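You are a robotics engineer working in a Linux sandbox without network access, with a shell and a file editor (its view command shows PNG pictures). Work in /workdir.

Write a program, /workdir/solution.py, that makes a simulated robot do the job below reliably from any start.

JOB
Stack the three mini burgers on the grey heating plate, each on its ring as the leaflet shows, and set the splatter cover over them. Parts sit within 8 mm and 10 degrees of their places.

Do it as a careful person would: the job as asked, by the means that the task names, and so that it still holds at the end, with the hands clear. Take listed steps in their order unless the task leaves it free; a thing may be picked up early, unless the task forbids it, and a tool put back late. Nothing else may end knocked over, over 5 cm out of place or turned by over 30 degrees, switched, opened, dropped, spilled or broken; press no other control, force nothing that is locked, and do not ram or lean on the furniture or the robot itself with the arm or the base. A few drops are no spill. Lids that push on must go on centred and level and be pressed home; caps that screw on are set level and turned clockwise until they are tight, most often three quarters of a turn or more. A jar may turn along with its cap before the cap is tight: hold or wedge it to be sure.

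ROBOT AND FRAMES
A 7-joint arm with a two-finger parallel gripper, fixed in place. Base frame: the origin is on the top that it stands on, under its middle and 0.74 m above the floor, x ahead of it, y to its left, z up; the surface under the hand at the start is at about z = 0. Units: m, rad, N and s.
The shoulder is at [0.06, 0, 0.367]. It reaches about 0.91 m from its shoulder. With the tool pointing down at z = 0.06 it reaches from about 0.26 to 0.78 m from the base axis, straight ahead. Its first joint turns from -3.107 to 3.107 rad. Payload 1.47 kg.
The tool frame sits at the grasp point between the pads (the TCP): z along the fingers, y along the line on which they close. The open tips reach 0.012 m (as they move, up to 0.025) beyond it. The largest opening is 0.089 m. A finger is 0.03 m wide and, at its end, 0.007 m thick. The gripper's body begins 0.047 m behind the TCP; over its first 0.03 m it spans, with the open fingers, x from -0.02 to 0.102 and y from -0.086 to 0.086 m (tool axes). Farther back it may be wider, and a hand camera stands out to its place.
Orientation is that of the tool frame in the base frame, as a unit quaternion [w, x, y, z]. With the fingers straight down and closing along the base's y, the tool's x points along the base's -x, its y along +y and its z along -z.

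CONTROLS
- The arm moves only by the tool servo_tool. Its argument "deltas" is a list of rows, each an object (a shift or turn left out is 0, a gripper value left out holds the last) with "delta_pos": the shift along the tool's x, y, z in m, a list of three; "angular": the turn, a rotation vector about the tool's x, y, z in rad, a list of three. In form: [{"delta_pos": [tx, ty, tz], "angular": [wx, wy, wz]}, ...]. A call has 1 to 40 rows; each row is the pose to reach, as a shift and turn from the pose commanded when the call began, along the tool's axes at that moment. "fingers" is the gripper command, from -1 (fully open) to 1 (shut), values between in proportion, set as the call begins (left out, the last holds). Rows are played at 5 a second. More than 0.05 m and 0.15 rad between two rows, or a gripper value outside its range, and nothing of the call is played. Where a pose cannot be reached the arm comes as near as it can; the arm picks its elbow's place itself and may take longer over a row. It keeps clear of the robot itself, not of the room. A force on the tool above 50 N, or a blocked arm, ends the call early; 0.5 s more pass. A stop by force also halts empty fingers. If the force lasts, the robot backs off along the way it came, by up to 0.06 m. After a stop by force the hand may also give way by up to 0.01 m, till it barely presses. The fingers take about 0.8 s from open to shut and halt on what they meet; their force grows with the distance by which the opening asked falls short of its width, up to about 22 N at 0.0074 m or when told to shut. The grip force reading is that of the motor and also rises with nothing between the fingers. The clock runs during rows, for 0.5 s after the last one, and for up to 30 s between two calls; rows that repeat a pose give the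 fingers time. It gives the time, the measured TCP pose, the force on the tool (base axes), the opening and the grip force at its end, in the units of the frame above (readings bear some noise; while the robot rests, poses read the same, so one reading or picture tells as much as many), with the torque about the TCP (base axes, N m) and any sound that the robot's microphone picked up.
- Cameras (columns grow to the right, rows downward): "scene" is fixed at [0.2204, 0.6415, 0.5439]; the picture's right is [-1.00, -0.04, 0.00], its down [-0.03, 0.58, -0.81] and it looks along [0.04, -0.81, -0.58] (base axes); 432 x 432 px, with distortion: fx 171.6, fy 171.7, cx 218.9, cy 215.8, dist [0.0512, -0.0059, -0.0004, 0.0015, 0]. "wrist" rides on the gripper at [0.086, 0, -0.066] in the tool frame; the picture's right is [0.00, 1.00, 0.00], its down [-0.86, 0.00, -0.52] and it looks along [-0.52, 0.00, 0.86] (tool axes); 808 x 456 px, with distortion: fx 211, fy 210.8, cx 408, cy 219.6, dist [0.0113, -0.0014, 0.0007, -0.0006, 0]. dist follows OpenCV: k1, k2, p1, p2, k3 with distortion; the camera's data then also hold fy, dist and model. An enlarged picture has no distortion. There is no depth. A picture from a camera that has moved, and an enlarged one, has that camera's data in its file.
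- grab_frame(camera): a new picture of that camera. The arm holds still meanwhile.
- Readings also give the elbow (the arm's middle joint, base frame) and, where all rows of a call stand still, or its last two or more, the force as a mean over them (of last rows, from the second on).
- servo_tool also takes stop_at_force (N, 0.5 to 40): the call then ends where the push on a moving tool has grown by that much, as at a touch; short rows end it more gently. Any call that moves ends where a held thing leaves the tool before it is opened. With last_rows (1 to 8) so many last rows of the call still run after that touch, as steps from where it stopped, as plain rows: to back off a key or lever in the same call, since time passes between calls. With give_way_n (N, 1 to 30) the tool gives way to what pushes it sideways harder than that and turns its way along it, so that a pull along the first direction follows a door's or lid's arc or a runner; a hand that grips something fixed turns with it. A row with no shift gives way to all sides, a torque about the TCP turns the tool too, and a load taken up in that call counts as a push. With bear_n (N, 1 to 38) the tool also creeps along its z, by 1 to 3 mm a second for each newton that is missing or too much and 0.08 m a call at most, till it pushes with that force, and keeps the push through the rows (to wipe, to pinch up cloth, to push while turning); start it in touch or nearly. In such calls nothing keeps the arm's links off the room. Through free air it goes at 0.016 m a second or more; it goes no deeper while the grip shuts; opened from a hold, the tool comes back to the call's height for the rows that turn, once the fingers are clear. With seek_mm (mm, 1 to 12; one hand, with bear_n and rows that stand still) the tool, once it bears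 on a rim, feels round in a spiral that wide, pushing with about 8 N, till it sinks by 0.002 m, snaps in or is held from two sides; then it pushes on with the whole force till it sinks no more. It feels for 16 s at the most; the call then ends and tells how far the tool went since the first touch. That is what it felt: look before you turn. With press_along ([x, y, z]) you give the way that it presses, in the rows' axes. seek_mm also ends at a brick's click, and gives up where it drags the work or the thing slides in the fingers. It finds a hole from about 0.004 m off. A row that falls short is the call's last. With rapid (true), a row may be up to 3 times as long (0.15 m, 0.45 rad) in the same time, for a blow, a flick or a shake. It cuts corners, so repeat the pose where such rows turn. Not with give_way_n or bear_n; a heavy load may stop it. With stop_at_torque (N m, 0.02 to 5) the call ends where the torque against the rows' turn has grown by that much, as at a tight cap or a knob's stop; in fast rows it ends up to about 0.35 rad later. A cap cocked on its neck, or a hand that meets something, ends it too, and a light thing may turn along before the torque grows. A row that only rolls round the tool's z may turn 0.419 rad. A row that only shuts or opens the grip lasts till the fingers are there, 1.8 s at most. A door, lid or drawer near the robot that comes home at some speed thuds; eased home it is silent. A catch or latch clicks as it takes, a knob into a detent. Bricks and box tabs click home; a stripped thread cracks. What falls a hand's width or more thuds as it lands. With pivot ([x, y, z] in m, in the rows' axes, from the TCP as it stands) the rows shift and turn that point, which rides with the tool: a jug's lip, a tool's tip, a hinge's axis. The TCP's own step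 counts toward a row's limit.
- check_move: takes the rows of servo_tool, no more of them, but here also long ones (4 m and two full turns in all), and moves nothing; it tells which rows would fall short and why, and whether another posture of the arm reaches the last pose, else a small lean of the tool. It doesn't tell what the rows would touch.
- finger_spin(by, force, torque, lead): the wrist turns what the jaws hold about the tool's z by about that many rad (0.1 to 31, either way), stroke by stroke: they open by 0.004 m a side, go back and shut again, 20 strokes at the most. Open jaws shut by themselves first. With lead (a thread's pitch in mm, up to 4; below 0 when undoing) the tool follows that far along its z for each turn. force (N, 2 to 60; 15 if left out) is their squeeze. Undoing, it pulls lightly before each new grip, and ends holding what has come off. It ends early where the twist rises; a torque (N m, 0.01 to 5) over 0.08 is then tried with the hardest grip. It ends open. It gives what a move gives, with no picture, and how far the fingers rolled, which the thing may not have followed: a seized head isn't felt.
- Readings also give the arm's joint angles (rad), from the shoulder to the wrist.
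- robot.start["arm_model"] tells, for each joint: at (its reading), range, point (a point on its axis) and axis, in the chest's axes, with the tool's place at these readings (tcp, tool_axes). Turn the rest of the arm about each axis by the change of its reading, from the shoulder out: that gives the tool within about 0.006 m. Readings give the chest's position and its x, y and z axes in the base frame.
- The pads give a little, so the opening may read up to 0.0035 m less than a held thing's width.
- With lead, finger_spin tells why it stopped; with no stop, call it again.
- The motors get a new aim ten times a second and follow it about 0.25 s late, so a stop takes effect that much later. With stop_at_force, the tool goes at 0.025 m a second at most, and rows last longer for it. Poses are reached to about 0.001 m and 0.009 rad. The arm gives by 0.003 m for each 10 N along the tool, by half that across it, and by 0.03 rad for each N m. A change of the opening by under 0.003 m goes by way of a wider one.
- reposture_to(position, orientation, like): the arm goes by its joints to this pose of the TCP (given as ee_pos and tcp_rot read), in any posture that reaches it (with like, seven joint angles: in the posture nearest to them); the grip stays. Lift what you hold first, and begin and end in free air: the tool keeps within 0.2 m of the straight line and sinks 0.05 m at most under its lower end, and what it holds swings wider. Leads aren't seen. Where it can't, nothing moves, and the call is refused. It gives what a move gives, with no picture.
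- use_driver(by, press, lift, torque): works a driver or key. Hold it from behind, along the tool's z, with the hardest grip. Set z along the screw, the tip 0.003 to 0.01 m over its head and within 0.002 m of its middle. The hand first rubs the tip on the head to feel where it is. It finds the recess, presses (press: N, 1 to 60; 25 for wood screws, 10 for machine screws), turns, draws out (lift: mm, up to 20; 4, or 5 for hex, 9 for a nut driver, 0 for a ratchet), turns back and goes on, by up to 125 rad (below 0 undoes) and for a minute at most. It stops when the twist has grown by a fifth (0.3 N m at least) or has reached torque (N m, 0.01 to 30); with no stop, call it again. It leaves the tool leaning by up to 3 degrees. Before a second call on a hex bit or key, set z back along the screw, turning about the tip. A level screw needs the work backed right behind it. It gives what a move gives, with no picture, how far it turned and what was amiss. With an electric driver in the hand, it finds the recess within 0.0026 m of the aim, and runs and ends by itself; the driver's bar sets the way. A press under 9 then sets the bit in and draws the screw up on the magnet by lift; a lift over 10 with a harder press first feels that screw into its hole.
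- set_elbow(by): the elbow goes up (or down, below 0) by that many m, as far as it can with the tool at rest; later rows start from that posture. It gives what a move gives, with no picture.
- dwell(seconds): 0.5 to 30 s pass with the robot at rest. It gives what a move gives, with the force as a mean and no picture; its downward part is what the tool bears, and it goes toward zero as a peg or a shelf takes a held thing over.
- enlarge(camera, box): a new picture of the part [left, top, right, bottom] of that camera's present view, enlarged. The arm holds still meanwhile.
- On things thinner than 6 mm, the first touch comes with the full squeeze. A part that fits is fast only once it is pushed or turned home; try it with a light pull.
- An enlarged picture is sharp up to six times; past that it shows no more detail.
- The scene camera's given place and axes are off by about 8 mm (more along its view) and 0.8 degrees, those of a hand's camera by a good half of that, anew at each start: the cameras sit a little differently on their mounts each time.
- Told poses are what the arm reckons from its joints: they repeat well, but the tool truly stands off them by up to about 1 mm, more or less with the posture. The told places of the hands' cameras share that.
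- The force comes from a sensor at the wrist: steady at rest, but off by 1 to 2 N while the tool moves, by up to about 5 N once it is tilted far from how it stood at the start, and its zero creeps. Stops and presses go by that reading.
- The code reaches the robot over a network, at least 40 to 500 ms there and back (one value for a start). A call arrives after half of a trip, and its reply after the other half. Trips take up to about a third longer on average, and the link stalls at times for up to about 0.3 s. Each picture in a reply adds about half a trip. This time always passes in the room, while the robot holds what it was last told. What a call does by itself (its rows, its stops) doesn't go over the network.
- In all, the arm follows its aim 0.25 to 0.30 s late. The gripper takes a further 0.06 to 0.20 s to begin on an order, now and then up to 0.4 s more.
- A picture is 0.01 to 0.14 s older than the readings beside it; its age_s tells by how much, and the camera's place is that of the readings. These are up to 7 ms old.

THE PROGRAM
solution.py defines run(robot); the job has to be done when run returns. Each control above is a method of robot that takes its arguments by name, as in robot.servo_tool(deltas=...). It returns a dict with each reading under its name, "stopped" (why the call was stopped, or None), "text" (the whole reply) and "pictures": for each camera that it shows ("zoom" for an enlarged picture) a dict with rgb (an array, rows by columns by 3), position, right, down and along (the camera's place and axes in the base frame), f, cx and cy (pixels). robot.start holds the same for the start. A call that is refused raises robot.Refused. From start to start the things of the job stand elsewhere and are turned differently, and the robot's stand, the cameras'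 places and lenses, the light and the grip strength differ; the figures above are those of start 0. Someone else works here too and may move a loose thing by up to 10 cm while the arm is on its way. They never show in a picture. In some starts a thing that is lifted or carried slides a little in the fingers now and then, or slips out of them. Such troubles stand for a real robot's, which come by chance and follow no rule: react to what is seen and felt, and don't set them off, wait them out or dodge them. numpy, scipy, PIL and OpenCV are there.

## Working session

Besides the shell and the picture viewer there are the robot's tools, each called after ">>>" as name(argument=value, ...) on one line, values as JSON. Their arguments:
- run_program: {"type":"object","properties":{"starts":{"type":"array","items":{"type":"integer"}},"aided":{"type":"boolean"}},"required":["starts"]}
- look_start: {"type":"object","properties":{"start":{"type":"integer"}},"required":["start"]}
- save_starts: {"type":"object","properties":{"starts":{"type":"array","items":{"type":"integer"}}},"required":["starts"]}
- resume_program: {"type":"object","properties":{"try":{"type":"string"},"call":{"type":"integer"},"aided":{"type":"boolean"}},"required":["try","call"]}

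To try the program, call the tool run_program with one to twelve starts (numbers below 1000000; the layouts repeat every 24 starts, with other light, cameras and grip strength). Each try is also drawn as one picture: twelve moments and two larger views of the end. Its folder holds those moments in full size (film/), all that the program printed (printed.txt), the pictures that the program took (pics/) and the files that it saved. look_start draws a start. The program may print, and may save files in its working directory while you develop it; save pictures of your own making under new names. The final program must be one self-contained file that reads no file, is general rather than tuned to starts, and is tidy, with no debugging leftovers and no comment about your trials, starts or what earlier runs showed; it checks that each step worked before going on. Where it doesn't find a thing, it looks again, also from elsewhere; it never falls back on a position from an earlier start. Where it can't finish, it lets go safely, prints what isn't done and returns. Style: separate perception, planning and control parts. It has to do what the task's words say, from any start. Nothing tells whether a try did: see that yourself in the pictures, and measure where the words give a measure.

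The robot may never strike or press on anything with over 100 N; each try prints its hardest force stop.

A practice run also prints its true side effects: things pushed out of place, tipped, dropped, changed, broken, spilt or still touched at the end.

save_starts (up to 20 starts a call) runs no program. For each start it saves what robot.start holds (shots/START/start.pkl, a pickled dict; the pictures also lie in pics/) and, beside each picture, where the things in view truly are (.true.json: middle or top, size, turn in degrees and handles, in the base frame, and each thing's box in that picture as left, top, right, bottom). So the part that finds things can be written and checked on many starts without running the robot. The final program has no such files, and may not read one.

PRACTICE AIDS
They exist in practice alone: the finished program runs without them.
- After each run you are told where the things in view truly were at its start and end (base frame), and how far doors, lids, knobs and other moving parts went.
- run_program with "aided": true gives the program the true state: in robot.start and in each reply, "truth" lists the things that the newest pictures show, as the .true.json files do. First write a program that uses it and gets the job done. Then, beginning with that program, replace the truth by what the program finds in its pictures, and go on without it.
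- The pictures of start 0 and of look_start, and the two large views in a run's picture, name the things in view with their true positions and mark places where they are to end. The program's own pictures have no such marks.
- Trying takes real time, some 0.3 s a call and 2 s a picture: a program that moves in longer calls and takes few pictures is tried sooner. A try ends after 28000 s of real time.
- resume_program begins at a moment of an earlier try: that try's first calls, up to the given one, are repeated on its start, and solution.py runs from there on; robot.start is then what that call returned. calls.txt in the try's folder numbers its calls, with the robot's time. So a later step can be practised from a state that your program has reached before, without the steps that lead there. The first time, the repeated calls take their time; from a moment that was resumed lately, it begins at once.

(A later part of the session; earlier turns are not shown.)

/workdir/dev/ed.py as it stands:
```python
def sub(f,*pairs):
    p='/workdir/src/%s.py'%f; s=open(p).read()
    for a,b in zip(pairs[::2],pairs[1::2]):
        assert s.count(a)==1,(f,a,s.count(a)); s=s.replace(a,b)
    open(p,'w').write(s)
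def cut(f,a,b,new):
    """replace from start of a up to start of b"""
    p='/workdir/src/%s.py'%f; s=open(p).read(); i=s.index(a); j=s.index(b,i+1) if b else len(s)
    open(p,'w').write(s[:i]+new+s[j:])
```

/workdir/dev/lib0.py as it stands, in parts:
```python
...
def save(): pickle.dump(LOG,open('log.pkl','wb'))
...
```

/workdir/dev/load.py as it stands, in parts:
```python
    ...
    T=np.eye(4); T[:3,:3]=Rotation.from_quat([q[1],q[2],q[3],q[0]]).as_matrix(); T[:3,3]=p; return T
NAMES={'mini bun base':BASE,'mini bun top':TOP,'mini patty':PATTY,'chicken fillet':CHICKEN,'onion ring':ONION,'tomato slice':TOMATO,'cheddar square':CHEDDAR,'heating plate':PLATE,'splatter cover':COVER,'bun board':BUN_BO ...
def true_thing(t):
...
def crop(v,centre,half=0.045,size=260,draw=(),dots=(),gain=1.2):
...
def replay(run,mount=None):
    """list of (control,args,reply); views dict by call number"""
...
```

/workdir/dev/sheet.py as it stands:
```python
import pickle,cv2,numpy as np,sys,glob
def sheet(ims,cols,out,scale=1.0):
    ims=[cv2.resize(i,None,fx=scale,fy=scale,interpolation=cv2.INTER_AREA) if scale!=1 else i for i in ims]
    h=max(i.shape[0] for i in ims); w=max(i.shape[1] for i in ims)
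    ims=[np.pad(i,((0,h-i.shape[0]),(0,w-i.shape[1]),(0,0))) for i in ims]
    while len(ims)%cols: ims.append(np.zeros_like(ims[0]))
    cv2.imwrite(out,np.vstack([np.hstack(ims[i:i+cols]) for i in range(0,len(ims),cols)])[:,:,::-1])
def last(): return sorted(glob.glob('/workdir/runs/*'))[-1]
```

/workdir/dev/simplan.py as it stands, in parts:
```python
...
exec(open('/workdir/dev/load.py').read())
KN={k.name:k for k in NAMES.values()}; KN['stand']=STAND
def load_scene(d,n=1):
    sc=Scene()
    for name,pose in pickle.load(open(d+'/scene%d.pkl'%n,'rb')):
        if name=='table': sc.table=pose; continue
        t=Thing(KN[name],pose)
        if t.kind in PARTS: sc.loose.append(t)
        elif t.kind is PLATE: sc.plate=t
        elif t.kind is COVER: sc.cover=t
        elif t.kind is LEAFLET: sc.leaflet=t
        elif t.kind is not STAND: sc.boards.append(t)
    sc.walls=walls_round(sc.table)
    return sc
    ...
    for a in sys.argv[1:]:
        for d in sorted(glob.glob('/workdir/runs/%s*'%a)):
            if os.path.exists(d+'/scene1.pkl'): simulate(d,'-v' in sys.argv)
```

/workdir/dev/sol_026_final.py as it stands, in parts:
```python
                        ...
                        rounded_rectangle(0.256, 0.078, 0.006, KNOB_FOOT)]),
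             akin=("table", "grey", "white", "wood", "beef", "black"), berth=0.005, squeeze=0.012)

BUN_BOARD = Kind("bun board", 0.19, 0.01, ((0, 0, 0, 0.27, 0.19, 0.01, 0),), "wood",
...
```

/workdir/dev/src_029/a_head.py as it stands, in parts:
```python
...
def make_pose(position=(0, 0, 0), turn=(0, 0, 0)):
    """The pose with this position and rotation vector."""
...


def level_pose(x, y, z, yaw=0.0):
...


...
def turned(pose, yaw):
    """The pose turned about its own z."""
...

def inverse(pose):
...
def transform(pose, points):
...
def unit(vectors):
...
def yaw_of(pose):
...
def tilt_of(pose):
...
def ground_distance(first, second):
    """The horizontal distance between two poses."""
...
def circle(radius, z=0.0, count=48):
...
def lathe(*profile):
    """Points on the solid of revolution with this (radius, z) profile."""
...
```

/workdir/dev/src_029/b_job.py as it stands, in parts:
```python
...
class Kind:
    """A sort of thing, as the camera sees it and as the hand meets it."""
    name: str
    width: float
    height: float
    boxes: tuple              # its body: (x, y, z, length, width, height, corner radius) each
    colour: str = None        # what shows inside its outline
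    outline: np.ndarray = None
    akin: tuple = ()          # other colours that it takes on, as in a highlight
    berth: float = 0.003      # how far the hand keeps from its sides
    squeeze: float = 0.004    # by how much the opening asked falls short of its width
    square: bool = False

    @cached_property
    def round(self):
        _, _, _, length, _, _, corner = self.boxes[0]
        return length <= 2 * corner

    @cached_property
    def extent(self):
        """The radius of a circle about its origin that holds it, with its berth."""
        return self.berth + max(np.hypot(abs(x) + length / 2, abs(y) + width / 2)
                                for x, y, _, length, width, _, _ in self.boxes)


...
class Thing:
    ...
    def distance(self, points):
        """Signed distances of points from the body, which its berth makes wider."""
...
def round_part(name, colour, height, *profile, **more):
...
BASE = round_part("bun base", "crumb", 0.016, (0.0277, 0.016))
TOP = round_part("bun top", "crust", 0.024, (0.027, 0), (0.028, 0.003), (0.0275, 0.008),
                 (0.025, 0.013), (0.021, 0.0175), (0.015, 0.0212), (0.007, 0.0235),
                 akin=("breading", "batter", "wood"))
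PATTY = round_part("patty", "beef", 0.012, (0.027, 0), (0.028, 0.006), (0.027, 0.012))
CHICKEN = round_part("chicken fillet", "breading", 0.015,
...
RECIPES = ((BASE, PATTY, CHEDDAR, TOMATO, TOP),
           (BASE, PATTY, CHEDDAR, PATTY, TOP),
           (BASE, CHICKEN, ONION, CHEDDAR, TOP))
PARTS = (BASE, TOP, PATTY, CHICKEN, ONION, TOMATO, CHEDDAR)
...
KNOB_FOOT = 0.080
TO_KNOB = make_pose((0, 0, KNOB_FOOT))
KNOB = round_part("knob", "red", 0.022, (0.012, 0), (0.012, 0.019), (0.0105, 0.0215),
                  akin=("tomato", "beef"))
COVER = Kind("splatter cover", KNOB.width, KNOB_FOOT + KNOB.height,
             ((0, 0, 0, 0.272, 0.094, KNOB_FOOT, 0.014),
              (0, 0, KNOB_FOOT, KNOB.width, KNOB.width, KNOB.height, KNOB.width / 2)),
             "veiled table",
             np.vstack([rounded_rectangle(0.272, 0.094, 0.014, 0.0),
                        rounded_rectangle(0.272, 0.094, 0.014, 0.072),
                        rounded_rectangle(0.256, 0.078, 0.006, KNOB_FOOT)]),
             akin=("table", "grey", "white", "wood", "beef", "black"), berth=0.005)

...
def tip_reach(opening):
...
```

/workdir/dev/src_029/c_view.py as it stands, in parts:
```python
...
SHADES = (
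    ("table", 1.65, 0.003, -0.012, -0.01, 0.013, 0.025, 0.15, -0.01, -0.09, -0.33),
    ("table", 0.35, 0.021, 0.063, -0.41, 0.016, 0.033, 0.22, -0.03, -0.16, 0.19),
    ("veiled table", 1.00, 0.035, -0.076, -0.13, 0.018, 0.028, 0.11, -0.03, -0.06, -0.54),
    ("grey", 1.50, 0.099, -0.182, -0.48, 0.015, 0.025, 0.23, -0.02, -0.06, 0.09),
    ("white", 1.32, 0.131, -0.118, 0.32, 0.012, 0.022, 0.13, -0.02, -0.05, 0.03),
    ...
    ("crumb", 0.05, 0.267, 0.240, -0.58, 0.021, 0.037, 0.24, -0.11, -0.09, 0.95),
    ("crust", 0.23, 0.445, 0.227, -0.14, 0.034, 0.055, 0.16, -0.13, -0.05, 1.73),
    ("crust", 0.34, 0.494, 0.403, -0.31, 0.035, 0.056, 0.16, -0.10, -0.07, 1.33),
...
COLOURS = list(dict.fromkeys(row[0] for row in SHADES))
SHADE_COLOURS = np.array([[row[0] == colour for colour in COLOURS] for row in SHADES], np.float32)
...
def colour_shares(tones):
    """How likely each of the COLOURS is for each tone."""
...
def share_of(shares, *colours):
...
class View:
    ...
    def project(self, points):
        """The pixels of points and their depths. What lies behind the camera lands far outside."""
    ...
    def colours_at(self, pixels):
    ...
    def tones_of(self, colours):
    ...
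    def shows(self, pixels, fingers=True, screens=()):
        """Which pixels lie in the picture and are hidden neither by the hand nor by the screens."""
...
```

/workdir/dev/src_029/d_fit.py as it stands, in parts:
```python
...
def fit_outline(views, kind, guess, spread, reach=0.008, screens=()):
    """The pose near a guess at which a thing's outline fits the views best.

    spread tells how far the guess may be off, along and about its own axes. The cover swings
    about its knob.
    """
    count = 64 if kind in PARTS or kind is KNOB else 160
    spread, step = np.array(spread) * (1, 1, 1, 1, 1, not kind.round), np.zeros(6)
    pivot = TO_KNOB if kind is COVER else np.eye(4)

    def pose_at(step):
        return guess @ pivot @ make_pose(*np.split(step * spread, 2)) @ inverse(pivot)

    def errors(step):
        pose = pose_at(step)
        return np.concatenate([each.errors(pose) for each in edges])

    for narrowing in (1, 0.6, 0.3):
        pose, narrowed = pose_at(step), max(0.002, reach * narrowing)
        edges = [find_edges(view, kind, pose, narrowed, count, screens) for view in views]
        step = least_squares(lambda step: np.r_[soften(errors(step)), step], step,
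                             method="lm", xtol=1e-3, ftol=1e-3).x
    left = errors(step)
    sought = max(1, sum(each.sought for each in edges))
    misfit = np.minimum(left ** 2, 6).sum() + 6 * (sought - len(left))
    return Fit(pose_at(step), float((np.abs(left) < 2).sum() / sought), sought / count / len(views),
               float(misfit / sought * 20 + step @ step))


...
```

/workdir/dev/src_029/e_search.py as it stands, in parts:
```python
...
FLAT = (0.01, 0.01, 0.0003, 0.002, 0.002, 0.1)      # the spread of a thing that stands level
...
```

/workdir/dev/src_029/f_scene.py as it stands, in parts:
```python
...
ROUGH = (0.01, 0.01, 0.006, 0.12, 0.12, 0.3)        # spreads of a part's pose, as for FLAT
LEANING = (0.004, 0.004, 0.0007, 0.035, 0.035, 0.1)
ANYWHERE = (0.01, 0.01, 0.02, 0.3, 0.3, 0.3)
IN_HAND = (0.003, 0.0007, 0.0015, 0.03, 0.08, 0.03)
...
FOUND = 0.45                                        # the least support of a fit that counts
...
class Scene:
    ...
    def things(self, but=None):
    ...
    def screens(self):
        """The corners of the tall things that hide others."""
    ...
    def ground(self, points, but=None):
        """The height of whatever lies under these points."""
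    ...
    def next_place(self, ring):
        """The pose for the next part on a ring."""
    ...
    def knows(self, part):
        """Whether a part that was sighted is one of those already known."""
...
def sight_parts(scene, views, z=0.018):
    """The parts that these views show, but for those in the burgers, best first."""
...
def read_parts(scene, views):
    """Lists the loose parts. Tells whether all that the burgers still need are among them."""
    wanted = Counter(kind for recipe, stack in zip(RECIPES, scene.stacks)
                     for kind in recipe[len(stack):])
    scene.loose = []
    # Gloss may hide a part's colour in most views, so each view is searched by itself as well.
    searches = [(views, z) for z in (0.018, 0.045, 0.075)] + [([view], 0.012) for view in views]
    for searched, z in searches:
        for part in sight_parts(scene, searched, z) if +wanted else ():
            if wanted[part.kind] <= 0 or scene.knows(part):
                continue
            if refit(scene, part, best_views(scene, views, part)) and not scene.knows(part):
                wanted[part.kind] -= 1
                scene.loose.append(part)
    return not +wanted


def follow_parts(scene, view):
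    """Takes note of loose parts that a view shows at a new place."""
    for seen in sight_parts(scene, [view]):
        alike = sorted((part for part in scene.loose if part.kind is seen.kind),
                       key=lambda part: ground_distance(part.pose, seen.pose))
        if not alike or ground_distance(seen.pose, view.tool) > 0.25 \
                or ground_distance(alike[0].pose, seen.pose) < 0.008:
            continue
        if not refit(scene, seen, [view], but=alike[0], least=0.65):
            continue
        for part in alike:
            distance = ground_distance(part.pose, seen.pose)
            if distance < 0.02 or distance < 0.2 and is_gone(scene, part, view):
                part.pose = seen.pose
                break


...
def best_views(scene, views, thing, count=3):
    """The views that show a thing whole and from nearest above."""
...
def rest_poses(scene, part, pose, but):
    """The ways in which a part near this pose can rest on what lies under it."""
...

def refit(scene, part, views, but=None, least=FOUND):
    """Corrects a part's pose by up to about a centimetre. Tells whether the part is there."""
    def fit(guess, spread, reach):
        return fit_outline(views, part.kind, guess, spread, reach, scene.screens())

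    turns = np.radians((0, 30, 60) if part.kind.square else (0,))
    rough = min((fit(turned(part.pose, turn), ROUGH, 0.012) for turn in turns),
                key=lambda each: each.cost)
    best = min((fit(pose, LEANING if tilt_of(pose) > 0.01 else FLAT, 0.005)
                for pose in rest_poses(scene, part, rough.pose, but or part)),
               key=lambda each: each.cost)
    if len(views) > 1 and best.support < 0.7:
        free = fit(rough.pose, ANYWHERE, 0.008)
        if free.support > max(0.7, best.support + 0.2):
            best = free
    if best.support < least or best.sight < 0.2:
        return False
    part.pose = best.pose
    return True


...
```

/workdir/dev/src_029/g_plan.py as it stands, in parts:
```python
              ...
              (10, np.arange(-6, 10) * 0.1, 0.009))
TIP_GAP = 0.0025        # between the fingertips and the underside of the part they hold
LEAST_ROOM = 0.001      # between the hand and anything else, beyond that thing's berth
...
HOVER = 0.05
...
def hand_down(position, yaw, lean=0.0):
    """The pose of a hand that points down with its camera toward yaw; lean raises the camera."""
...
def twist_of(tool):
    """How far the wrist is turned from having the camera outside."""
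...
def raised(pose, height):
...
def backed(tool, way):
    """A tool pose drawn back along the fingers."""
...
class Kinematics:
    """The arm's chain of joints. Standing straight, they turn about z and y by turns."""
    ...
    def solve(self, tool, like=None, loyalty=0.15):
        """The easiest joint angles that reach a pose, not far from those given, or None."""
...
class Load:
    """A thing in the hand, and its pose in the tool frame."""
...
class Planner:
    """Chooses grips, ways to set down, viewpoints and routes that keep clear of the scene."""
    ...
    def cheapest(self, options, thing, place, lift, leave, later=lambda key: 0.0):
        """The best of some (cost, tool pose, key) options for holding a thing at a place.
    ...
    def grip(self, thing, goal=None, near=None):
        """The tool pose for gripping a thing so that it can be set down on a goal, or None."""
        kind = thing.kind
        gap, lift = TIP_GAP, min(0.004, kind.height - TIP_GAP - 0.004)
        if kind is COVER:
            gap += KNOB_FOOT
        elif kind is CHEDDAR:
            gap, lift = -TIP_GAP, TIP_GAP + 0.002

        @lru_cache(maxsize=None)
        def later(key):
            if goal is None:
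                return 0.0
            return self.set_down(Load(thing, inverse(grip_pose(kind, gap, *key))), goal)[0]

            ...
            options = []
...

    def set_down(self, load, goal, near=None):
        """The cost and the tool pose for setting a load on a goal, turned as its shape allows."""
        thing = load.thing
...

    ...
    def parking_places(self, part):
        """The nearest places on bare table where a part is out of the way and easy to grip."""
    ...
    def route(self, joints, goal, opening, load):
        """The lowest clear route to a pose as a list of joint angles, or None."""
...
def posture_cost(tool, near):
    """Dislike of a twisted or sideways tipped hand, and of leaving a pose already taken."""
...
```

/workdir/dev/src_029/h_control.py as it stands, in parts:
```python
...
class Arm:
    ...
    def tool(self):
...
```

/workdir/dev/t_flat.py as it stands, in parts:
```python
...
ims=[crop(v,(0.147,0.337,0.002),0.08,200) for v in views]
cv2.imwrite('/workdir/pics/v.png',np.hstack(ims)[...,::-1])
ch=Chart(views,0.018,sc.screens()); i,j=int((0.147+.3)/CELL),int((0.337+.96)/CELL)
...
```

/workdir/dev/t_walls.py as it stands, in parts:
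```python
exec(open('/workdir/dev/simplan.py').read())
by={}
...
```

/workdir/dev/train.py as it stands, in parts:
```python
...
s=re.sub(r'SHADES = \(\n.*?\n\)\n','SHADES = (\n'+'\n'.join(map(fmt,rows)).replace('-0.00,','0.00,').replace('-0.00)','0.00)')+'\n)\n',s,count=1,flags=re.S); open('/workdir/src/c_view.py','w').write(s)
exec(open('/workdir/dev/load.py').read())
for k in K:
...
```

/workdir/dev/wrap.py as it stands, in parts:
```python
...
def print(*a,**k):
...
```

```bash
cd /workdir && cat > /tmp/e.py <<'EOF'
exec(open('/workdir/dev/ed.py').read())
sub('b_job',
'''    square: bool = False

''','''    square: bool = False
    pivot: float = 0.0        # the height of the point on its axis that is seen or held best

''',
'''PATTY = round_part(''','''# A bun that has fallen on its head shows its plain underside and rocks on its dome.
UPTURNED = Kind("upturned bun", TOP.width, TOP.height, TOP.boxes, TOP.colour,
                TOP.outline * (1, 1, -1) + (0, 0, TOP.height), TOP.akin, pivot=0.021)
PATTY = round_part(''',
'''"beef", "black"), berth=0.005)''','''"beef", "black"), berth=0.005,
             pivot=KNOB_FOOT)''')
sub('d_fit',
'''    spread tells how far the guess may be off, along and about its own axes. The cover swings
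    about its knob.
    """
    count = 64 if kind in PARTS or kind is KNOB else 160
''','''    spread tells how far the guess may be off, along its own axes and about its pivot.
    """
    count = 64 if kind.extent < 0.05 else 160
''',
'''    pivot = TO_KNOB if kind is COVER else np.eye(4)
''','''    pivot = make_pose((0, 0, kind.pivot))
''')
sub('f_scene',
'''ANYWHERE = (''','''ROCKING = (0.01, 0.01, 0.004, 0.3, 0.3, 0.0)
ANYWHERE = (''',
'''    wanted = Counter(kind for recipe, stack in zip(RECIPES, scene.stacks)
                     for kind in recipe[len(stack):])
    scene.loose = []
''','''    def lacking():
        return needed - Counter(TOP if part.kind is UPTURNED else part.kind for part in scene.loose)

    needed = Counter(kind for recipe, stack in zip(RECIPES, scene.stacks)
                     for kind in recipe[len(stack):])
    scene.loose = []
''',
'''        for part in sight_parts(scene, searched, z) if +wanted else ():
            if wanted[part.kind] <= 0 or scene.knows(part):
                continue
            if refit(scene, part, best_views(scene, views, part)) and not scene.knows(part):
                wanted[part.kind] -= 1
                scene.loose.append(part)
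    return not +wanted
''','''        for part in sight_parts(scene, searched, z) if lacking() else ():
            # A base that lies upside down looks like a top that does.
            sought = part.kind in lacking() or part.kind is TOP and BASE in lacking()
            if sought and not scene.knows(part) \\
                    and refit(scene, part, best_views(scene, views, part)) \\
                    and not scene.knows(part):
                scene.loose.append(part)
    return not lacking()
''',
'''        alike = sorted((part for part in scene.loose if part.kind is seen.kind),
''','''        alike = sorted((part for part in scene.loose if part.kind.colour == seen.kind.colour),
''',
'''                part.pose = seen.pose
''','''                part.kind, part.pose = seen.kind, seen.pose
''',
'''def refit(scene, part, views, but=None, least=FOUND):
    """Corrects a part's pose by up to about a centimetre. Tells whether the part is there."""
    def fit(guess, spread, reach):
        return fit_outline(views, part.kind, guess, spread, reach, scene.screens())

    turns = np.radians((0, 30, 60) if part.kind.square else (0,))
    rough = min((fit(turned(part.pose, turn), ROUGH, 0.012) for turn in turns),
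                key=lambda each: each.cost)
    best = min((fit(pose, LEANING if tilt_of(pose) > 0.01 else FLAT, 0.005)
                for pose in rest_poses(scene, part, rough.pose, but or part)),
               key=lambda each: each.cost)
''','''def shows_underside(views, pose):
    """Whether a bun shows a plain yellowish face instead of its seeded, reddish glaze."""
    points = transform(pose, lathe(*[(radius, 0.02) for radius in (0.004, 0.008, 0.012)]))
    hues = []
    for view in views:
        pixels = view.project(points)[0][None]
        if unit(view.pose[:3, 3] - points[0])[2] > 0.6:
            hues += list(view.tones_of(view.colours_at(pixels))[view.shows(pixels)][:, 0])
    return len(hues) > 40 and 0.27 < np.median(hues) < 0.395 \\
        and np.ptp(np.percentile(hues, (25, 75))) < 0.05


def refit(scene, part, views, but=None, least=FOUND):
    """Corrects a part's pose by up to about a centimetre. Tells whether the part is there."""
    def fit(guess, spread, reach):
        return fit_outline(views, kind, guess, spread, reach, scene.screens())

    kind = part.kind
    turns = np.radians((0, 30, 60) if kind.square else (0,))
    rough = min((fit(turned(part.pose, turn), ROUGH, 0.012) for turn in turns),
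                key=lambda each: each.cost)
    if kind in (TOP, UPTURNED):
        kind = UPTURNED if shows_underside(views, rough.pose) else TOP
    if kind is UPTURNED:
        middle = transform(rough.pose, [(0, 0, kind.pivot)])
        level = level_pose(*middle[0, :2], scene.ground(middle, but or part)[0])
        fits = [fit(guess, ROCKING, 0.012) for guess in (level, rough.pose)]
    else:
        fits = [fit(pose, LEANING if tilt_of(pose) > 0.01 else FLAT, 0.005)
                for pose in rest_poses(scene, part, rough.pose, but or part)]
    best = min(fits, key=lambda each: each.cost)
''',
'''    part.pose = best.pose
    return True
''','''    part.kind, part.pose = kind, best.pose
    return True
''')
EOF
python /tmp/e.py; cat > dev/t_flip.py <<'EOF'
exec(open('/workdir/dev/simplan.py').read())
def err(part,v):
    T=[t for t in v.truth if t.kind is TOP]; c=transform(part.pose,(0,0,.012)); t=min(T,key=lambda t:np.linalg.norm(t.centre-c))
    return '%s at %s tilt %.0f | err %s true tilt %d'%(part.kind.name,c.round(3),np.degrees(tilt_of(part.pose)),((c-t.centre)*1e3).round(1),t.tilt)
ims=[]
for run,n,ids,close in (('030_start327',2,range(77,97),[]),('030_start327',3,range(134,152),[]),('030_start219',2,range(48,66),[]),('029_start327',2,range(331,349),[367,389,412,434])):
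    L,V=replay(run); sc=load_scene('/workdir/runs/'+run,n); views=[V[i] for i in V.ids if i in ids]
    if run[:3]=='029':
        for r in range(3): sc.stacks[r]=sorted([t for t in sc.loose if ground_distance(t.pose,sc.next_place(r))<0.02],key=lambda t:t.pose[2,3])
    print(run,read_parts(sc,views),len(views))
    for p in sc.loose:
        if p.kind in (TOP,UPTURNED): print('  ',err(p,views[2]))
        if p.kind is UPTURNED:
            row=[crop(v,transform(p.pose,(0,0,.012)),0.05,200,[(transform(p.pose,p.kind.outline),(0,255,255))]) for v in best_views(sc,views,p)]
            for i in V.ids:
                v=V[i]
                if i>ids[-1] and np.linalg.norm(v.tool[:3,3]-p.pose[:3,3])<0.17 and len(row)<7 and np.linalg.norm(min((t.centre for t in v.truth if t.kind is TOP),key=lambda c:np.linalg.norm(c-p.pose[:3,3]),default=np.zeros(3))[:2]-p.pose[:2,3])<0.015:
                    q=Thing(TOP,level_pose(*p.pose[:2,3]+.004,0)); r=refit(sc,q,[v],but=p); print('      view',i,r,err(q,v))
                    row.append(crop(v,transform(p.pose,(0,0,.012)),0.05,200,[(transform(q.pose,q.kind.outline),(0,255,255))]))
            ims.append(np.hstack(row+[row[0]*0]*(7-len(row))))
cv2.imwrite('/workdir/pics/v.png',np.vstack(ims)[...,::-1])
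EOF
sed -i "s/^KN={k.name:k for k in NAMES.values()}; KN\['stand'\]=STAND/KN={k.name:k for k in NAMES.values()}; KN['stand']=STAND; KN['upturned bun']=UPTURNED/; s/if t.kind in PARTS: sc.loose.append(t)/if t.kind in PARTS+(UPTURNED,): sc.loose.append(t)/" dev/simplan.py; python dev/t_flip.py
```

```text
030_start327 False 10
   bun top at [0.469 0.588 0.012] tilt 0 | err [-0.4 -0.4 -0.1] true tilt 0
   bun top at [0.451 0.466 0.012] tilt 0 | err [ 0.2 -1.2 -0.1] true tilt 0
030_start327 False 9
   bun top at [0.468 0.587 0.012] tilt 0 | err [-0.6 -0.6 -0.2] true tilt 0
   upturned bun at [0.379 0.328 0.01 ] tilt 9 | err [ 0.6 -0.7 -1.5] true tilt 169
030_start219 True 9
   bun top at [0.266 0.061 0.019] tilt 0 | err [-0.3 -0.1  0.6] true tilt 0
   bun top at [0.473 0.296 0.012] tilt 0 | err [-0.4  0.9 -0.1] true tilt 0
   upturned bun at [0.433 0.326 0.011] tilt 5 | err [-0.4  0.5 -1. ] true tilt 173
      view 67 True upturned bun at [0.433 0.327 0.012] tilt 9 | err [-0.5  0.7  0.5] true tilt 173
      view 71 True upturned bun at [0.432 0.327 0.012] tilt 7 | err [-1.1  0.6  0.2] true tilt 173
      view 74 True upturned bun at [0.432 0.327 0.013] tilt 9 | err [-0.7  0.6  0.5] true tilt 173
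      view 78 True upturned bun at [0.431 0.327 0.011] tilt 6 | err [-1.6  0.5 -0.9] true tilt 173
029_start327 True 9
   upturned bun at [0.369 0.105 0.016] tilt 33 | err [-0.6 -1.  -2.3] true tilt 143
      view 353 True upturned bun at [0.37  0.105 0.017] tilt 34 | err [-0.3 -1.4 -0.9] true tilt 143
      view 360 True upturned bun at [0.37  0.104 0.017] tilt 34 | err [-0.4 -1.5 -0.6] true tilt 143
      view 365 True upturned bun at [0.37  0.105 0.017] tilt 34 | err [-0.4 -1.4 -1. ] true tilt 143
      view 367 True upturned bun at [0.37  0.106 0.019] tilt 35 | err [ 0.1 -0.4  0.8] true tilt 143
```

View /workdir/pics/v.png

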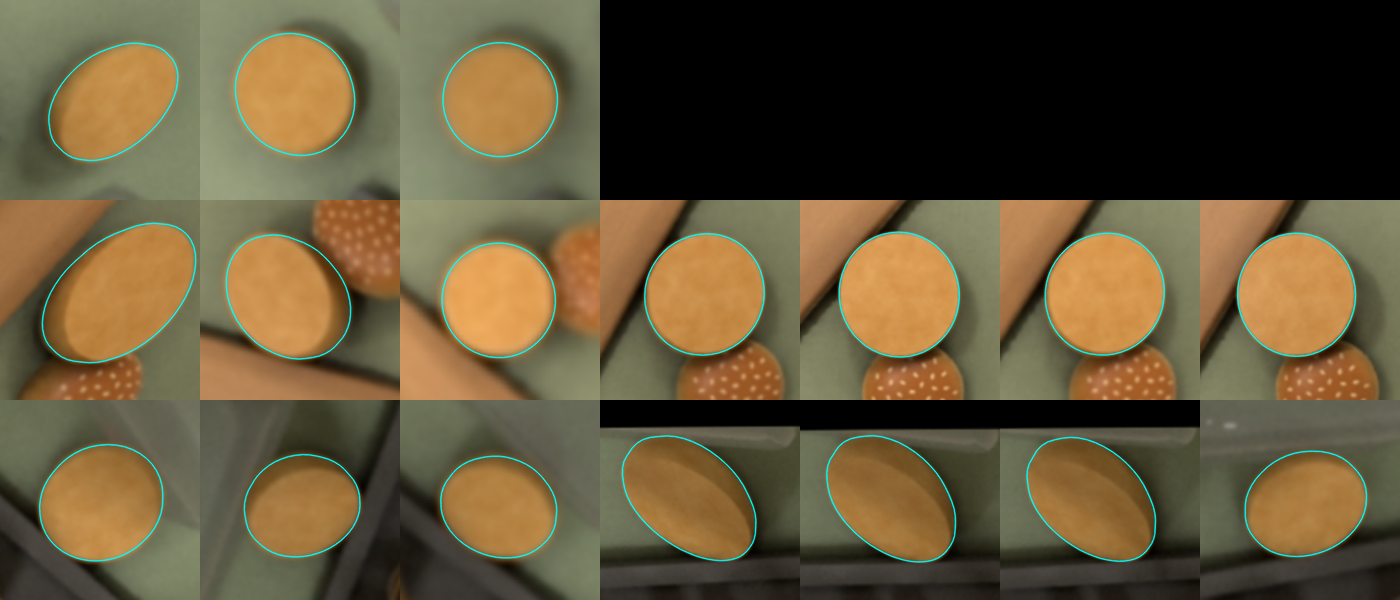

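```bash
cd /workdir && ls dev; sed -n 1,40p dev/train.py; cat > /tmp/t.py <<'EOF'
exec(open('/workdir/dev/load.py').read())
F=[]
for run in ('030_start327','030_start219','029_start327'):
    L,V=replay(run)
    for i in V.ids:
        for t in L[i][2].get('truth') or []:
            if t['name']=='mini bun top' and t['tilt']>90:
                v=V[i]; c=np.array(t['centre']); pts=np.vstack([circle(r,0.010,int(r*600)) for r in (.004,.009,.014)])+c
                px=v.project(pts)[0]; ray=unit(v.pose[:3,3]-c)
                if v.shows(px[None]).all() and ray[2]>0.5:
                    tn=v.tones_of(v.colours_at(px[None]))[0]
                    if np.median(tn[:,0])>0.25: F.append(tn)
        V.clear()
F=np.vstack(F); np.save('/tmp/facepx.npy',F)
for lo in np.arange(-0.4,0.4,0.08):
    m=(F[:,2]>lo)&(F[:,2]<=lo+.08)
    if m.sum()>5: print('%.2f'%lo,m.sum(),np.percentile(F[m,0],[10,50,90]),np.percentile(F[m,1],[10,50,90]),[(c,round(float(s),2)) for c,s in zip(COLOURS,colour_shares(F[m]).mean(0)) if s>.03])
EOF
python /tmp/t.py
```

```text
a.png
b.png
build.py
calls.py
col.py
creep.py
diag.py
ds.pkl
ed.py
exp_flip.py
exp_profile.py
exp_soft.py
exp_top.py
fitstat.py
geo.py
geo2.py
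gripstat.py
kin.py
label.py
lib0.py
load.py
m0.png
m1.png
m2.png
mont.py
mount0.npy
plot.py
refused.py
sheet.py
simplan.py
slips.py
softstat.py
sol_025.py
sol_026_final.py
src_025
src_029
survey_only.py
t_face.py
t_flat.py
t_flat2.py
t_flip.py
t_walls.py
tab.py
tones
tplot.py
train.py
truth.py
wrap.py
"""fit SHADES by EM (student t) and write it into src/c_view.py"""
import numpy as np,glob,pickle,re
rng=np.random.default_rng(1)
K={'table':2,'veiled table':1,'grey':1,'white':2,'wood':2,'crumb':3,'crust':4,'breading':2,'beef':3,'batter':2,'cheese':2,'tomato':4,'red':2,'black':1}
PRIOR={'table':2,'grey':1.5,'white':1.5,'wood':1.5,'black':1,'veiled table':1}
D={k:[] for k in K}
for f in sorted(glob.glob('/workdir/dev/tones/*.pkl')):
    d=pickle.load(open(f,'rb'))
    if 'side' in d and 'crust' in d: d['crust']=np.vstack([d['crust'],d['side'][:len(d['crust'])//4]])
    if 'black' in d: d['black']=d['black'][d['black'][:,2]<-1.0]
    for k in K:
        if k in d and len(d[k])>20:
            x=d[k]; n=int(min(len(x),3000)**.75*8); D[k].append(x[rng.integers(len(x),size=n)])
rows=[]; nu=6
for k in K:
    x=np.vstack(D[k]).astype(float); x=x+rng.normal(size=x.shape)*(.008,.016,.07); x[:,:2]*=1+rng.normal(size=(len(x),1))*.025
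    best=None
    for rep in range(4):
        mu=x[rng.choice(len(x),K[k])].copy(); S=np.array([np.cov(x.T)]*K[k]); w=np.ones(K[k])/K[k]
        for it in range(60):
            o=x[:,None]-mu; d2=np.einsum('nki,kij,nkj->nk',o,np.linalg.inv(S),o)
            p=w*(1+d2/nu)**(-(nu+3)/2)/np.sqrt(np.linalg.det(S)); ll=np.log(p.sum(1)+1e-3).mean(); r=p/(p.sum(1,keepdims=True)+1e-3); u=r*(nu+3)/(nu+d2)
            w=r.sum(0)/r.sum(); mu=(u.T@x)/u.sum(0)[:,None]; o=x[:,None]-mu
            S=np.einsum('nk,nki,nkj->kij',u,o,o)/r.sum(0)[:,None,None]+np.diag([.005,.01,.04])**2
        if best is None or ll>best[0]: best=(ll,w,mu,S)
    _,w,mu,S=best
    for i in np.argsort(-mu[:,2]):
        P=[2,0,1]; Lc=np.linalg.cholesky(S[i][np.ix_(P,P)]); sp=np.diag(Lc); U=np.linalg.inv(Lc/sp)
        rows.append((k,max(.05,w[i]*PRIOR.get(k,1)),*mu[i],sp[1],sp[2],sp[0],-U[1,0],-U[2,0],-U[2,1]))
def fmt(r): return '    ("%s", %.2f, %.3f, %.3f, %.2f, %.3f, %.3f, %.2f, %.2f, %.2f, %.2f),'%r
s=open('/workdir/src/c_view.py').read()
s=re.sub(r'SHADES = \(\n.*?\n\)\n','SHADES = (\n'+'\n'.join(map(fmt,rows)).replace('-0.00,','0.00,').replace('-0.00)','0.00)')+'\n)\n',s,count=1,flags=re.S); open('/workdir/src/c_view.py','w').write(s)
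exec(open('/workdir/dev/load.py').read())
for k in K:
    x=np.vstack(D[k]).astype(np.float32); sh=colour_shares(x); m=sh.mean(0); own=sh[:,COLOURS.index(k)]
    print('%-13s own %.2f  <.3: %.3f'%(k,own.mean(),(own<.3).mean()),{COLOURS[j]:round(float(m[j]),2) for j in np.argsort(-m)[:4] if COLOURS[j]!=k and m[j]>.015})
-0.32 60 [0.3562 0.3685 0.3776] [0.3952 0.4217 0.4444] [('crust', 0.9), ('cheese', 0.05)]
-0.24 272 [0.3473 0.3643 0.3746] [0.3769 0.4114 0.4369] [('crust', 0.84), ('batter', 0.04), ('cheese', 0.1)]
-0.16 187 [0.3336 0.3525 0.3713] [0.3217 0.3846 0.4184] [('white', 0.04), ('crumb', 0.04), ('crust', 0.7), ('batter', 0.06), ('cheese', 0.14)]
-0.08 297 [0.3439 0.3563 0.3671] [0.3263 0.3695 0.4043] [('wood', 0.05), ('crust', 0.59), ('batter', 0.06), ('cheese', 0.27)]
0.00 526 [0.337  0.3519 0.3638] [0.2886 0.3559 0.3899] [('wood', 0.08), ('crust', 0.45), ('batter', 0.07), ('cheese', 0.38)]
0.08 473 [0.3255 0.3502 0.3611] [0.216  0.3511 0.3798] [('wood', 0.19), ('crust', 0.28), ('batter', 0.08), ('cheese', 0.45)]
0.16 160 [0.3155 0.3334 0.3558] [0.1971 0.2947 0.3676] [('wood', 0.32), ('crust', 0.17), ('batter', 0.09), ('cheese', 0.41)]
0.24 57 [0.3069 0.3162 0.3313] [0.1975 0.2442 0.3078] [('wood', 0.29), ('crust', 0.15), ('batter', 0.18), ('cheese', 0.38)]
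```

```bash
cd /workdir && cat > /tmp/t.py <<'EOF'
exec(open('/workdir/dev/load.py').read())
rng=np.random.default_rng(0)
F=np.load('/tmp/facepx.npy').astype(float); F=F[F[:,0]>0.29]; x=F+rng.normal(size=F.shape)*(.008,.016,.07); x[:,:2]*=1+rng.normal(size=(len(x),1))*.025
mu=x.mean(0); S=np.cov(x.T)*0.8+np.diag([.005,.01,.04])**2; P=[2,0,1]; Lc=np.linalg.cholesky(S[np.ix_(P,P)]); sp=np.diag(Lc); U=np.linalg.inv(Lc/sp)
row=('crust',0.3,*mu,sp[1],sp[2],sp[0],-U[1,0],-U[2,0],-U[2,1]); print('    ("%s", %.2f, %.3f, %.3f, %.2f, %.3f, %.3f, %.2f, %.2f, %.2f, %.2f),'%row)
D={}
for f in sorted(glob.glob('/workdir/dev/tones/*.pkl')):
    for k,v in pickle.load(open(f,'rb')).items():
        if k in COLOURS and len(v)>20: D.setdefault(k,[]).append(v[rng.integers(len(v),size=400)])
D={k:np.vstack(v).astype(np.float32) for k,v in D.items()}
def ev(): 
    r={k:share_of(colour_shares(v),k) for k,v in D.items()}; r['face']=share_of(colour_shares(F.astype(np.float32)),'crust'); r['bright face']=r['face'][F[:,2]>0.14]; return r
a=ev(); SH=SHADES+(row,)
SHADE_DATA=np.array([r[1:] for r in SH],np.float32); SHADE_COLOURS=np.array([[r[0]==c for c in COLOURS] for r in SH],np.float32)
b=ev()
for k in a: print('%-14s %.3f -> %.3f'%(k,a[k].mean(),b[k].mean()))
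EOF
python /tmp/t.py
```

```text
    ("crust", 0.30, 0.351, 0.352, 0.01, 0.017, 0.037, 0.14, -0.05, -0.13, 1.79),
black          0.702 -> 0.702
red            0.876 -> 0.876
beef           0.961 -> 0.961
cheese         0.951 -> 0.945
breading       0.887 -> 0.887
grey           0.943 -> 0.943
white          0.991 -> 0.991
table          0.944 -> 0.944
veiled table   0.871 -> 0.871
crumb          0.991 -> 0.991
crust          0.821 -> 0.825
wood           0.975 -> 0.975
batter         0.970 -> 0.969
tomato         0.918 -> 0.918
face           0.503 -> 0.926
bright face    0.182 -> 0.797
```

```bash
cd /workdir && cat > /tmp/e.py <<'EOF'
exec(open('/workdir/dev/ed.py').read())
sub('c_view',
'''    ("crust", 0.23, 0.445''','''    ("crust", 0.30, 0.351, 0.352, 0.01, 0.017, 0.037, 0.14, -0.05, -0.13, 1.79),
    ("crust", 0.23, 0.445''')
sub('g_plan',
'''TIP_GAP = 0.0025 ''','''STEEP_LEANS = (-0.95, -0.87, -0.79, -0.71)      # for a bun that is to be turned over
LEVEL_LEAN = 1.5
TIP_GAP = 0.0025 ''',
'''            gap, lift = -TIP_GAP, TIP_GAP + 0.002
''','''            gap, lift = -TIP_GAP, TIP_GAP + 0.002
        elif kind is UPTURNED:
            gap, lift = 0.008, 0.008
''',
'''    def set_down(self, load, goal, near=None):
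''','''    def steep_grip(self, bun):
        """A grip on the rim of an upturned bun, with the camera as low as it goes, or None."""
        pad = make_pose((0, 0, 0.009 - tip_reach(bun.kind.width)))
        options = []
        for yaw, lean in itertools.product(np.radians(np.arange(0, 360, 15)), STEEP_LEANS):
            tool = bun.pose @ hand_down((0, 0, bun.kind.pivot), yaw, lean) @ pad
            options.append((2 + 2 * lean + posture_cost(tool, None), tool, None))
        return self.cheapest(options, bun, bun.pose, 0.003, backed)[1]

    def tipping_pose(self, bun):
        """A pose just over bare table with the hand level and the camera up, or None."""
        for place in self.parking_places(bun):
            tools = [hand_down(place[:3, 3] + (0, 0, 0.05), yaw, LEVEL_LEAN)
                     for yaw in np.radians(np.arange(0, 360, 15))]
            options = [(posture_cost(tool, None), tool, None) for tool in tools]
            tool = self.cheapest(options, bun, place, 0.012, raised)[1]
            if tool is not None:
                return tool
        return None

    def set_down(self, load, goal, near=None):
''')
EOF
python /tmp/e.py; python dev/t_flip.py | grep -v view; cat > dev/t_turn.py <<'EOF'
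exec(open('/workdir/dev/simplan.py').read())
class R: start=pickle.load(open('/workdir/shots/0/start.pkl','rb'))
K=Kinematics(R.start); rng=np.random.default_rng(1)
for name in open('/tmp/layouts.txt').read().split()[::2]:
    sc=load_scene('/workdir/runs/'+name); P=Planner(K,sc)
    tops=[t for t in sc.loose if t.kind is TOP]; sc.loose=tops
    for bun in tops[:2]:
        bun.kind=UPTURNED; t0=time.time()
        g=P.steep_grip(bun); s='%s %s '%(name,bun.pose[:3,3].round(2))
        if g is None:
            pl=P.parking_places(bun); ok=[P.steep_grip(Thing(UPTURNED,p)) is not None for p in pl]; s+='no steep; parked: %s'%ok
        else: s+='steep tw %.2f ln %.2f q %s'%(twist_of(g),np.arcsin(g[2,0]),K.solve(g).round(1))
        t=P.tipping_pose(bun)
        s+=' | tip '+('None' if t is None else '%s tw %.2f q %s'%(t[:3,3].round(3),twist_of(t),K.solve(t).round(1)))
        if g is not None and t is not None:
            load=Load(bun,inverse(g)@bun.pose); r=P.route(K.solve(backed(g,HOVER)),raised(t,HOVER),.052,load); s+=' tilt %.0f route %s'%(180-np.degrees(tilt_of(t@load.pose)),r and len(r))
        print(s,'%.1fs'%(time.time()-t0)); bun.kind=TOP
EOF
python dev/t_turn.py
```

```text
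030_start327 True 10
   upturned bun at [0.379 0.328 0.009] tilt 9 | err [ 0.6 -0.7 -1.5] true tilt 169
   bun top at [0.469 0.588 0.012] tilt 0 | err [-0.4 -0.4 -0.1] true tilt 0
   bun top at [0.451 0.466 0.012] tilt 0 | err [ 0.1 -1.3  0. ] true tilt 0
030_start327 True 9
   upturned bun at [0.378 0.328 0.01 ] tilt 9 | err [ 0.5 -0.8 -1.4] true tilt 169
   bun top at [0.469 0.587 0.012] tilt 0 | err [-0.5 -0.6 -0.3] true tilt 0
   upturned bun at [0.106 0.306 0.009] tilt 7 | err [-0.1 -0.2 -1.7] true tilt 169
030_start219 True 9
   upturned bun at [0.433 0.327 0.011] tilt 6 | err [-0.1  0.6 -1.4] true tilt 173
   bun top at [0.266 0.061 0.019] tilt 0 | err [-0.3 -0.1  0.6] true tilt 0
   bun top at [0.474 0.292 0.019] tilt 25 | err [ 1.  -2.6  6.7] true tilt 0
029_start327 True 9
   upturned bun at [0.369 0.105 0.016] tilt 33 | err [-0.7 -1.1 -2.1] true tilt 143
028_start216 [0.4  0.16 0.01] steep tw 2.45 ln -0.70 q [ 1.   0.8 -0.   2.6  1.  -0.8 -2.8] | tip [0.452 0.16  0.057] tw -1.96 q [ 0.9  1.3 -0.   1.3 -0.8  1.9  2.7] tilt 44 route 3 1.0s
028_start216 [0.29 0.02 0.01] steep tw 1.46 ln -0.62 q [ 0.5  0.4 -0.1  2.7 -1.   0.6 -0.1] | tip [0.5   0.176 0.057] tw -1.95 q [ 0.8  1.5  0.   1.  -0.9  2.   2.6] tilt 40 route 1 0.4s
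028_start218 [0.21 0.34 0.01] steep tw -1.83 ln -0.64 q [ 0.9  0.6 -0.   2.2  0.9  0.9  0.7] | tip [0.212 0.4   0.057] tw 1.67 q [ 0.7  1.2 -0.   1.6  1.   1.7 -2.8] tilt 49 route 1 0.3s
028_start218 [0.22 0.22 0.01] steep tw -0.14 ln -0.71 q [0.9 0.6 0.  2.3 0.1 1.  0. ] | tip [0.1   0.32  0.057] tw -1.97 q [ 1.9  1.1  0.   1.7 -0.7  1.8  3. ] tilt 53 route 3 0.3s
028_start220 [0.14 0.3  0.01] steep tw 0.76 ln -0.79 q [ 1.6  0.7 -0.   2.2 -0.4  1.1 -0.2] | tip [0.02  0.32  0.057] tw -2.48 q [ 2.   1.2 -0.   1.4 -0.4  2.   3. ] tilt 49 route 1 0.2s
028_start220 [0.29 0.41 0.01] steep tw -2.71 ln -0.63 q [ 0.7  0.8 -0.   2.3 -1.  -0.6 -2.9] | tip [0.324 0.464 0.057] tw 1.56 q [ 0.6  1.3  0.   1.2  1.1  1.7 -2.6] tilt 40 route 4 0.4s
025_start150 [0.33 0.28 0.01] steep tw -0.03 ln -0.79 q [ 0.8  0.9  0.   1.6 -0.   1.4  0. ] | tip [0.404 0.288 0.057] tw -1.74 q [ 1.2  1.2 -0.   1.4 -0.9  1.8  2.7] tilt 49 route 1 0.3s
025_start150 [ 0.27 -0.05  0.01] steep tw -1.31 ln -0.71 q [-0.7  0.4  0.   2.7  0.9  0.7  0.1] | tip [0.372 0.096 0.057] tw -2.13 q [ 0.8  1.2 -0.   1.6 -0.6  1.8  2.9] tilt 53 route 3 1.1s
025_start152 [0.26 0.26 0.01] steep tw -0.37 ln -0.79 q [ 0.8  0.7 -0.   2.   0.2  1.2  0.1] | tip [0.292 0.32  0.057] tw -1.73 q [ 1.4  1.1  0.   1.7 -0.9  1.7  2.9] tilt 49 route 3 0.2s
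025_start152 [0.43 0.13 0.  ] steep tw 0.19 ln -0.71 q [ 0.4  0.9 -0.   1.7 -0.1  1.3 -0.1] | tip [0.436 0.128 0.057] tw -1.64 q [ 0.9  1.1  0.   1.7 -1.   1.7  2.9] tilt 53 route 1 0.4s
025_start154 [0.38 0.21 0.01] steep tw 0.20 ln -0.79 q [ 0.7  0.9 -0.   1.7 -0.1  1.4 -0.1] | tip [0.372 0.288 0.057] tw 1.87 q [ 0.3  1.3  0.   1.4  0.8  1.8 -2.8] tilt 49 route 1 0.2s
025_start154 [0.24 0.   0.01] steep tw 0.00 ln -0.71 q [ 0.   0.4 -0.   2.6  0.   0.8 -0. ] | tip [0.452 0.032 0.057] tw -2.18 q [ 0.5  1.3 -0.   1.2 -0.6  2.   2.8] tilt 53 route 1 0.4s
024_start132 [0.38 0.16 0.01] steep tw 0.83 ln -0.79 q [ 0.7  0.7  0.   2.  -0.5  1.2 -0.3] | tip [0.484 0.144 0.057] tw -1.37 q [ 0.9  1.1 -0.   1.8 -1.2  1.6  2.9] tilt 49 route 3 0.3s
024_start132 [0.49 0.25 0.  ] steep tw -0.78 ln -0.71 q [0.3 1.1 0.  1.4 0.4 1.4 0.4] | tip [0.484 0.256 0.057] tw -1.85 q [ 1.   1.4 -0.   1.  -0.9  1.9  2.6] tilt 53 route 3 0.2s
024_start134 [0.22 0.32 0.01] steep tw -0.30 ln -0.79 q [ 1.   0.8 -0.   1.8  0.2  1.3  0.1] | tip [0.356 0.368 0.057] tw -1.94 q [ 1.3  1.4 -0.   1.  -0.8  2.   2.6] tilt 49 route 3 0.3s
024_start134 [0.17 0.4  0.01] steep tw 0.01 ln -0.79 q [ 1.3  1.  -0.   1.5  0.   1.5 -0. ] | tip [0.164 0.512 0.057] tw -1.63 q [ 1.8  1.4  0.1  1.2 -1.2  1.8  2.6] tilt 49 route 3 0.2s
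028_start232 [0.22 0.37 0.01] steep tw -0.87 ln -0.79 q [ 0.9  0.8 -0.   1.8  0.5  1.2  0.3] | tip [0.052 0.432 0.057] tw -1.85 q [ 2.1  1.3 -0.1  1.4 -0.8  1.8  2.7] tilt 49 route 3 0.5s
028_start232 [0.43 0.44 0.  ] steep tw -1.12 ln -0.71 q [ 0.7  1.2 -0.   1.1  0.6  1.4  0.7] | tip [0.452 0.432 0.057] tw -1.62 q [ 1.3  1.6 -0.2  0.7 -1.   1.8  2.4] tilt 53 route 4 0.5s
022_start114 [0.24 0.49 0.01] steep tw -1.19 ln -0.79 q [0.9 1.  0.  1.4 0.6 1.3 0.6] | tip [0.036 0.416 0.057] tw -1.89 q [ 2.1  1.2 -0.   1.4 -0.8  1.8  2.8] tilt 49 route 3 0.6s
022_start114 [0.26 0.38 0.01] steep tw -0.03 ln -0.79 q [ 1.   1.   0.   1.4 -0.   1.5  0. ] | tip [0.052 0.352 0.057] tw -2.12 q [ 2.   1.2  0.   1.5 -0.6  1.9  2.9] tilt 49 route 2 1.0s
028_start212 [0.24 0.6  0.01] steep tw 1.85 ln -0.79 q [ 1.5  1.  -0.   1.5 -1.   0.9 -0.9] | tip [0.148 0.608 0.057] tw -1.43 q [ 1.9  1.5 -0.2  0.9 -1.1  1.6  2.4] tilt 49 route 1 0.3s
028_start212 [ 0.54  0.65 -0.  ] steep tw -2.50 ln -0.71 q [ 0.9  1.5 -0.1  0.7  1.   0.6  1.7] | tip [0.148 0.592 0.057] tw -1.16 q [ 1.9  1.2 -0.   1.4 -1.5  1.5  2.7] tilt 53 route 4 0.4s
028_start214 [0.14 0.43 0.01] steep tw 0.96 ln -0.79 q [ 1.6  0.9 -0.   1.7 -0.5  1.2 -0.4] | tip [0.148 0.32  0.057] tw -1.83 q [ 1.9  1.1 -0.1  1.8 -0.7  1.7  2.9] tilt 49 route 1 0.2s
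028_start214 [0.29 0.42 0.01] steep tw 1.61 ln -0.64 q [ 1.4  0.8 -0.1  1.9 -0.8  0.9 -0.7] | tip [0.372 0.512 0.057] tw 1.33 q [ 0.5  1.4  0.2  1.2  1.2  1.5 -2.5] tilt 44 route 4 1.1s
```

```bash
cd /workdir && cat > dev/t_wedge.py <<'EOF'
exec(open('/workdir/dev/simplan.py').read())
class R: start=pickle.load(open('/workdir/shots/0/start.pkl','rb'))
K=Kinematics(R.start)
L,V=replay('029_start327'); sc=load_scene('/workdir/runs/029_start327',3); P=Planner(K,sc)
for r in range(3): sc.stacks[r]=sorted([t for t in sc.loose if ground_distance(t.pose,sc.next_place(r))<0.02],key=lambda t:t.pose[2,3])
read_parts(sc,[V[i] for i in V.ids if 369<i<388]); bun=sc.loose[0]; print(bun.kind.name,bun.pose,'cover',sc.cover.pose[:2,3],yaw_of(sc.cover.pose))
t0=time.time(); g=P.grip(bun,P.parking_places(bun)[0]); print(g,P.steep_grip(bun),time.time()-t0)
# map of grippable places for a patty lying round the plate
for y in (0.14,0.0,0.3):
    s=''
    for x in np.arange(0.16,0.58,0.015):
        p=Thing(PATTY,level_pose(x,y,0)); sc.loose=[p]
        tall=min(t.distance(np.array([[x,y,0.03]]))[0] for t in sc.things(p))
        if tall<0.022: s+='#'; continue
        p.pose=rest_poses(sc,p,p.pose,p)[0]
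        s+='+' if P.grip(p) is not None else '.'
    print(y,s)
EOF
python dev/t_wedge.py
```

```text
upturned bun [[ 0.8492  0.0423 -0.5263  0.3757]
 [ 0.0423  0.9882  0.1475  0.1031]
 [ 0.5263 -0.1475  0.8374  0.0058]
 [ 0.      0.      0.      1.    ]] cover [0.4546 0.177 ] 1.361356816555577
None None 16.115128993988037
0.14 +++###########+##########.##
0.0 +++##########+++++++++++++##
0.3 ++++##########+++###########
```

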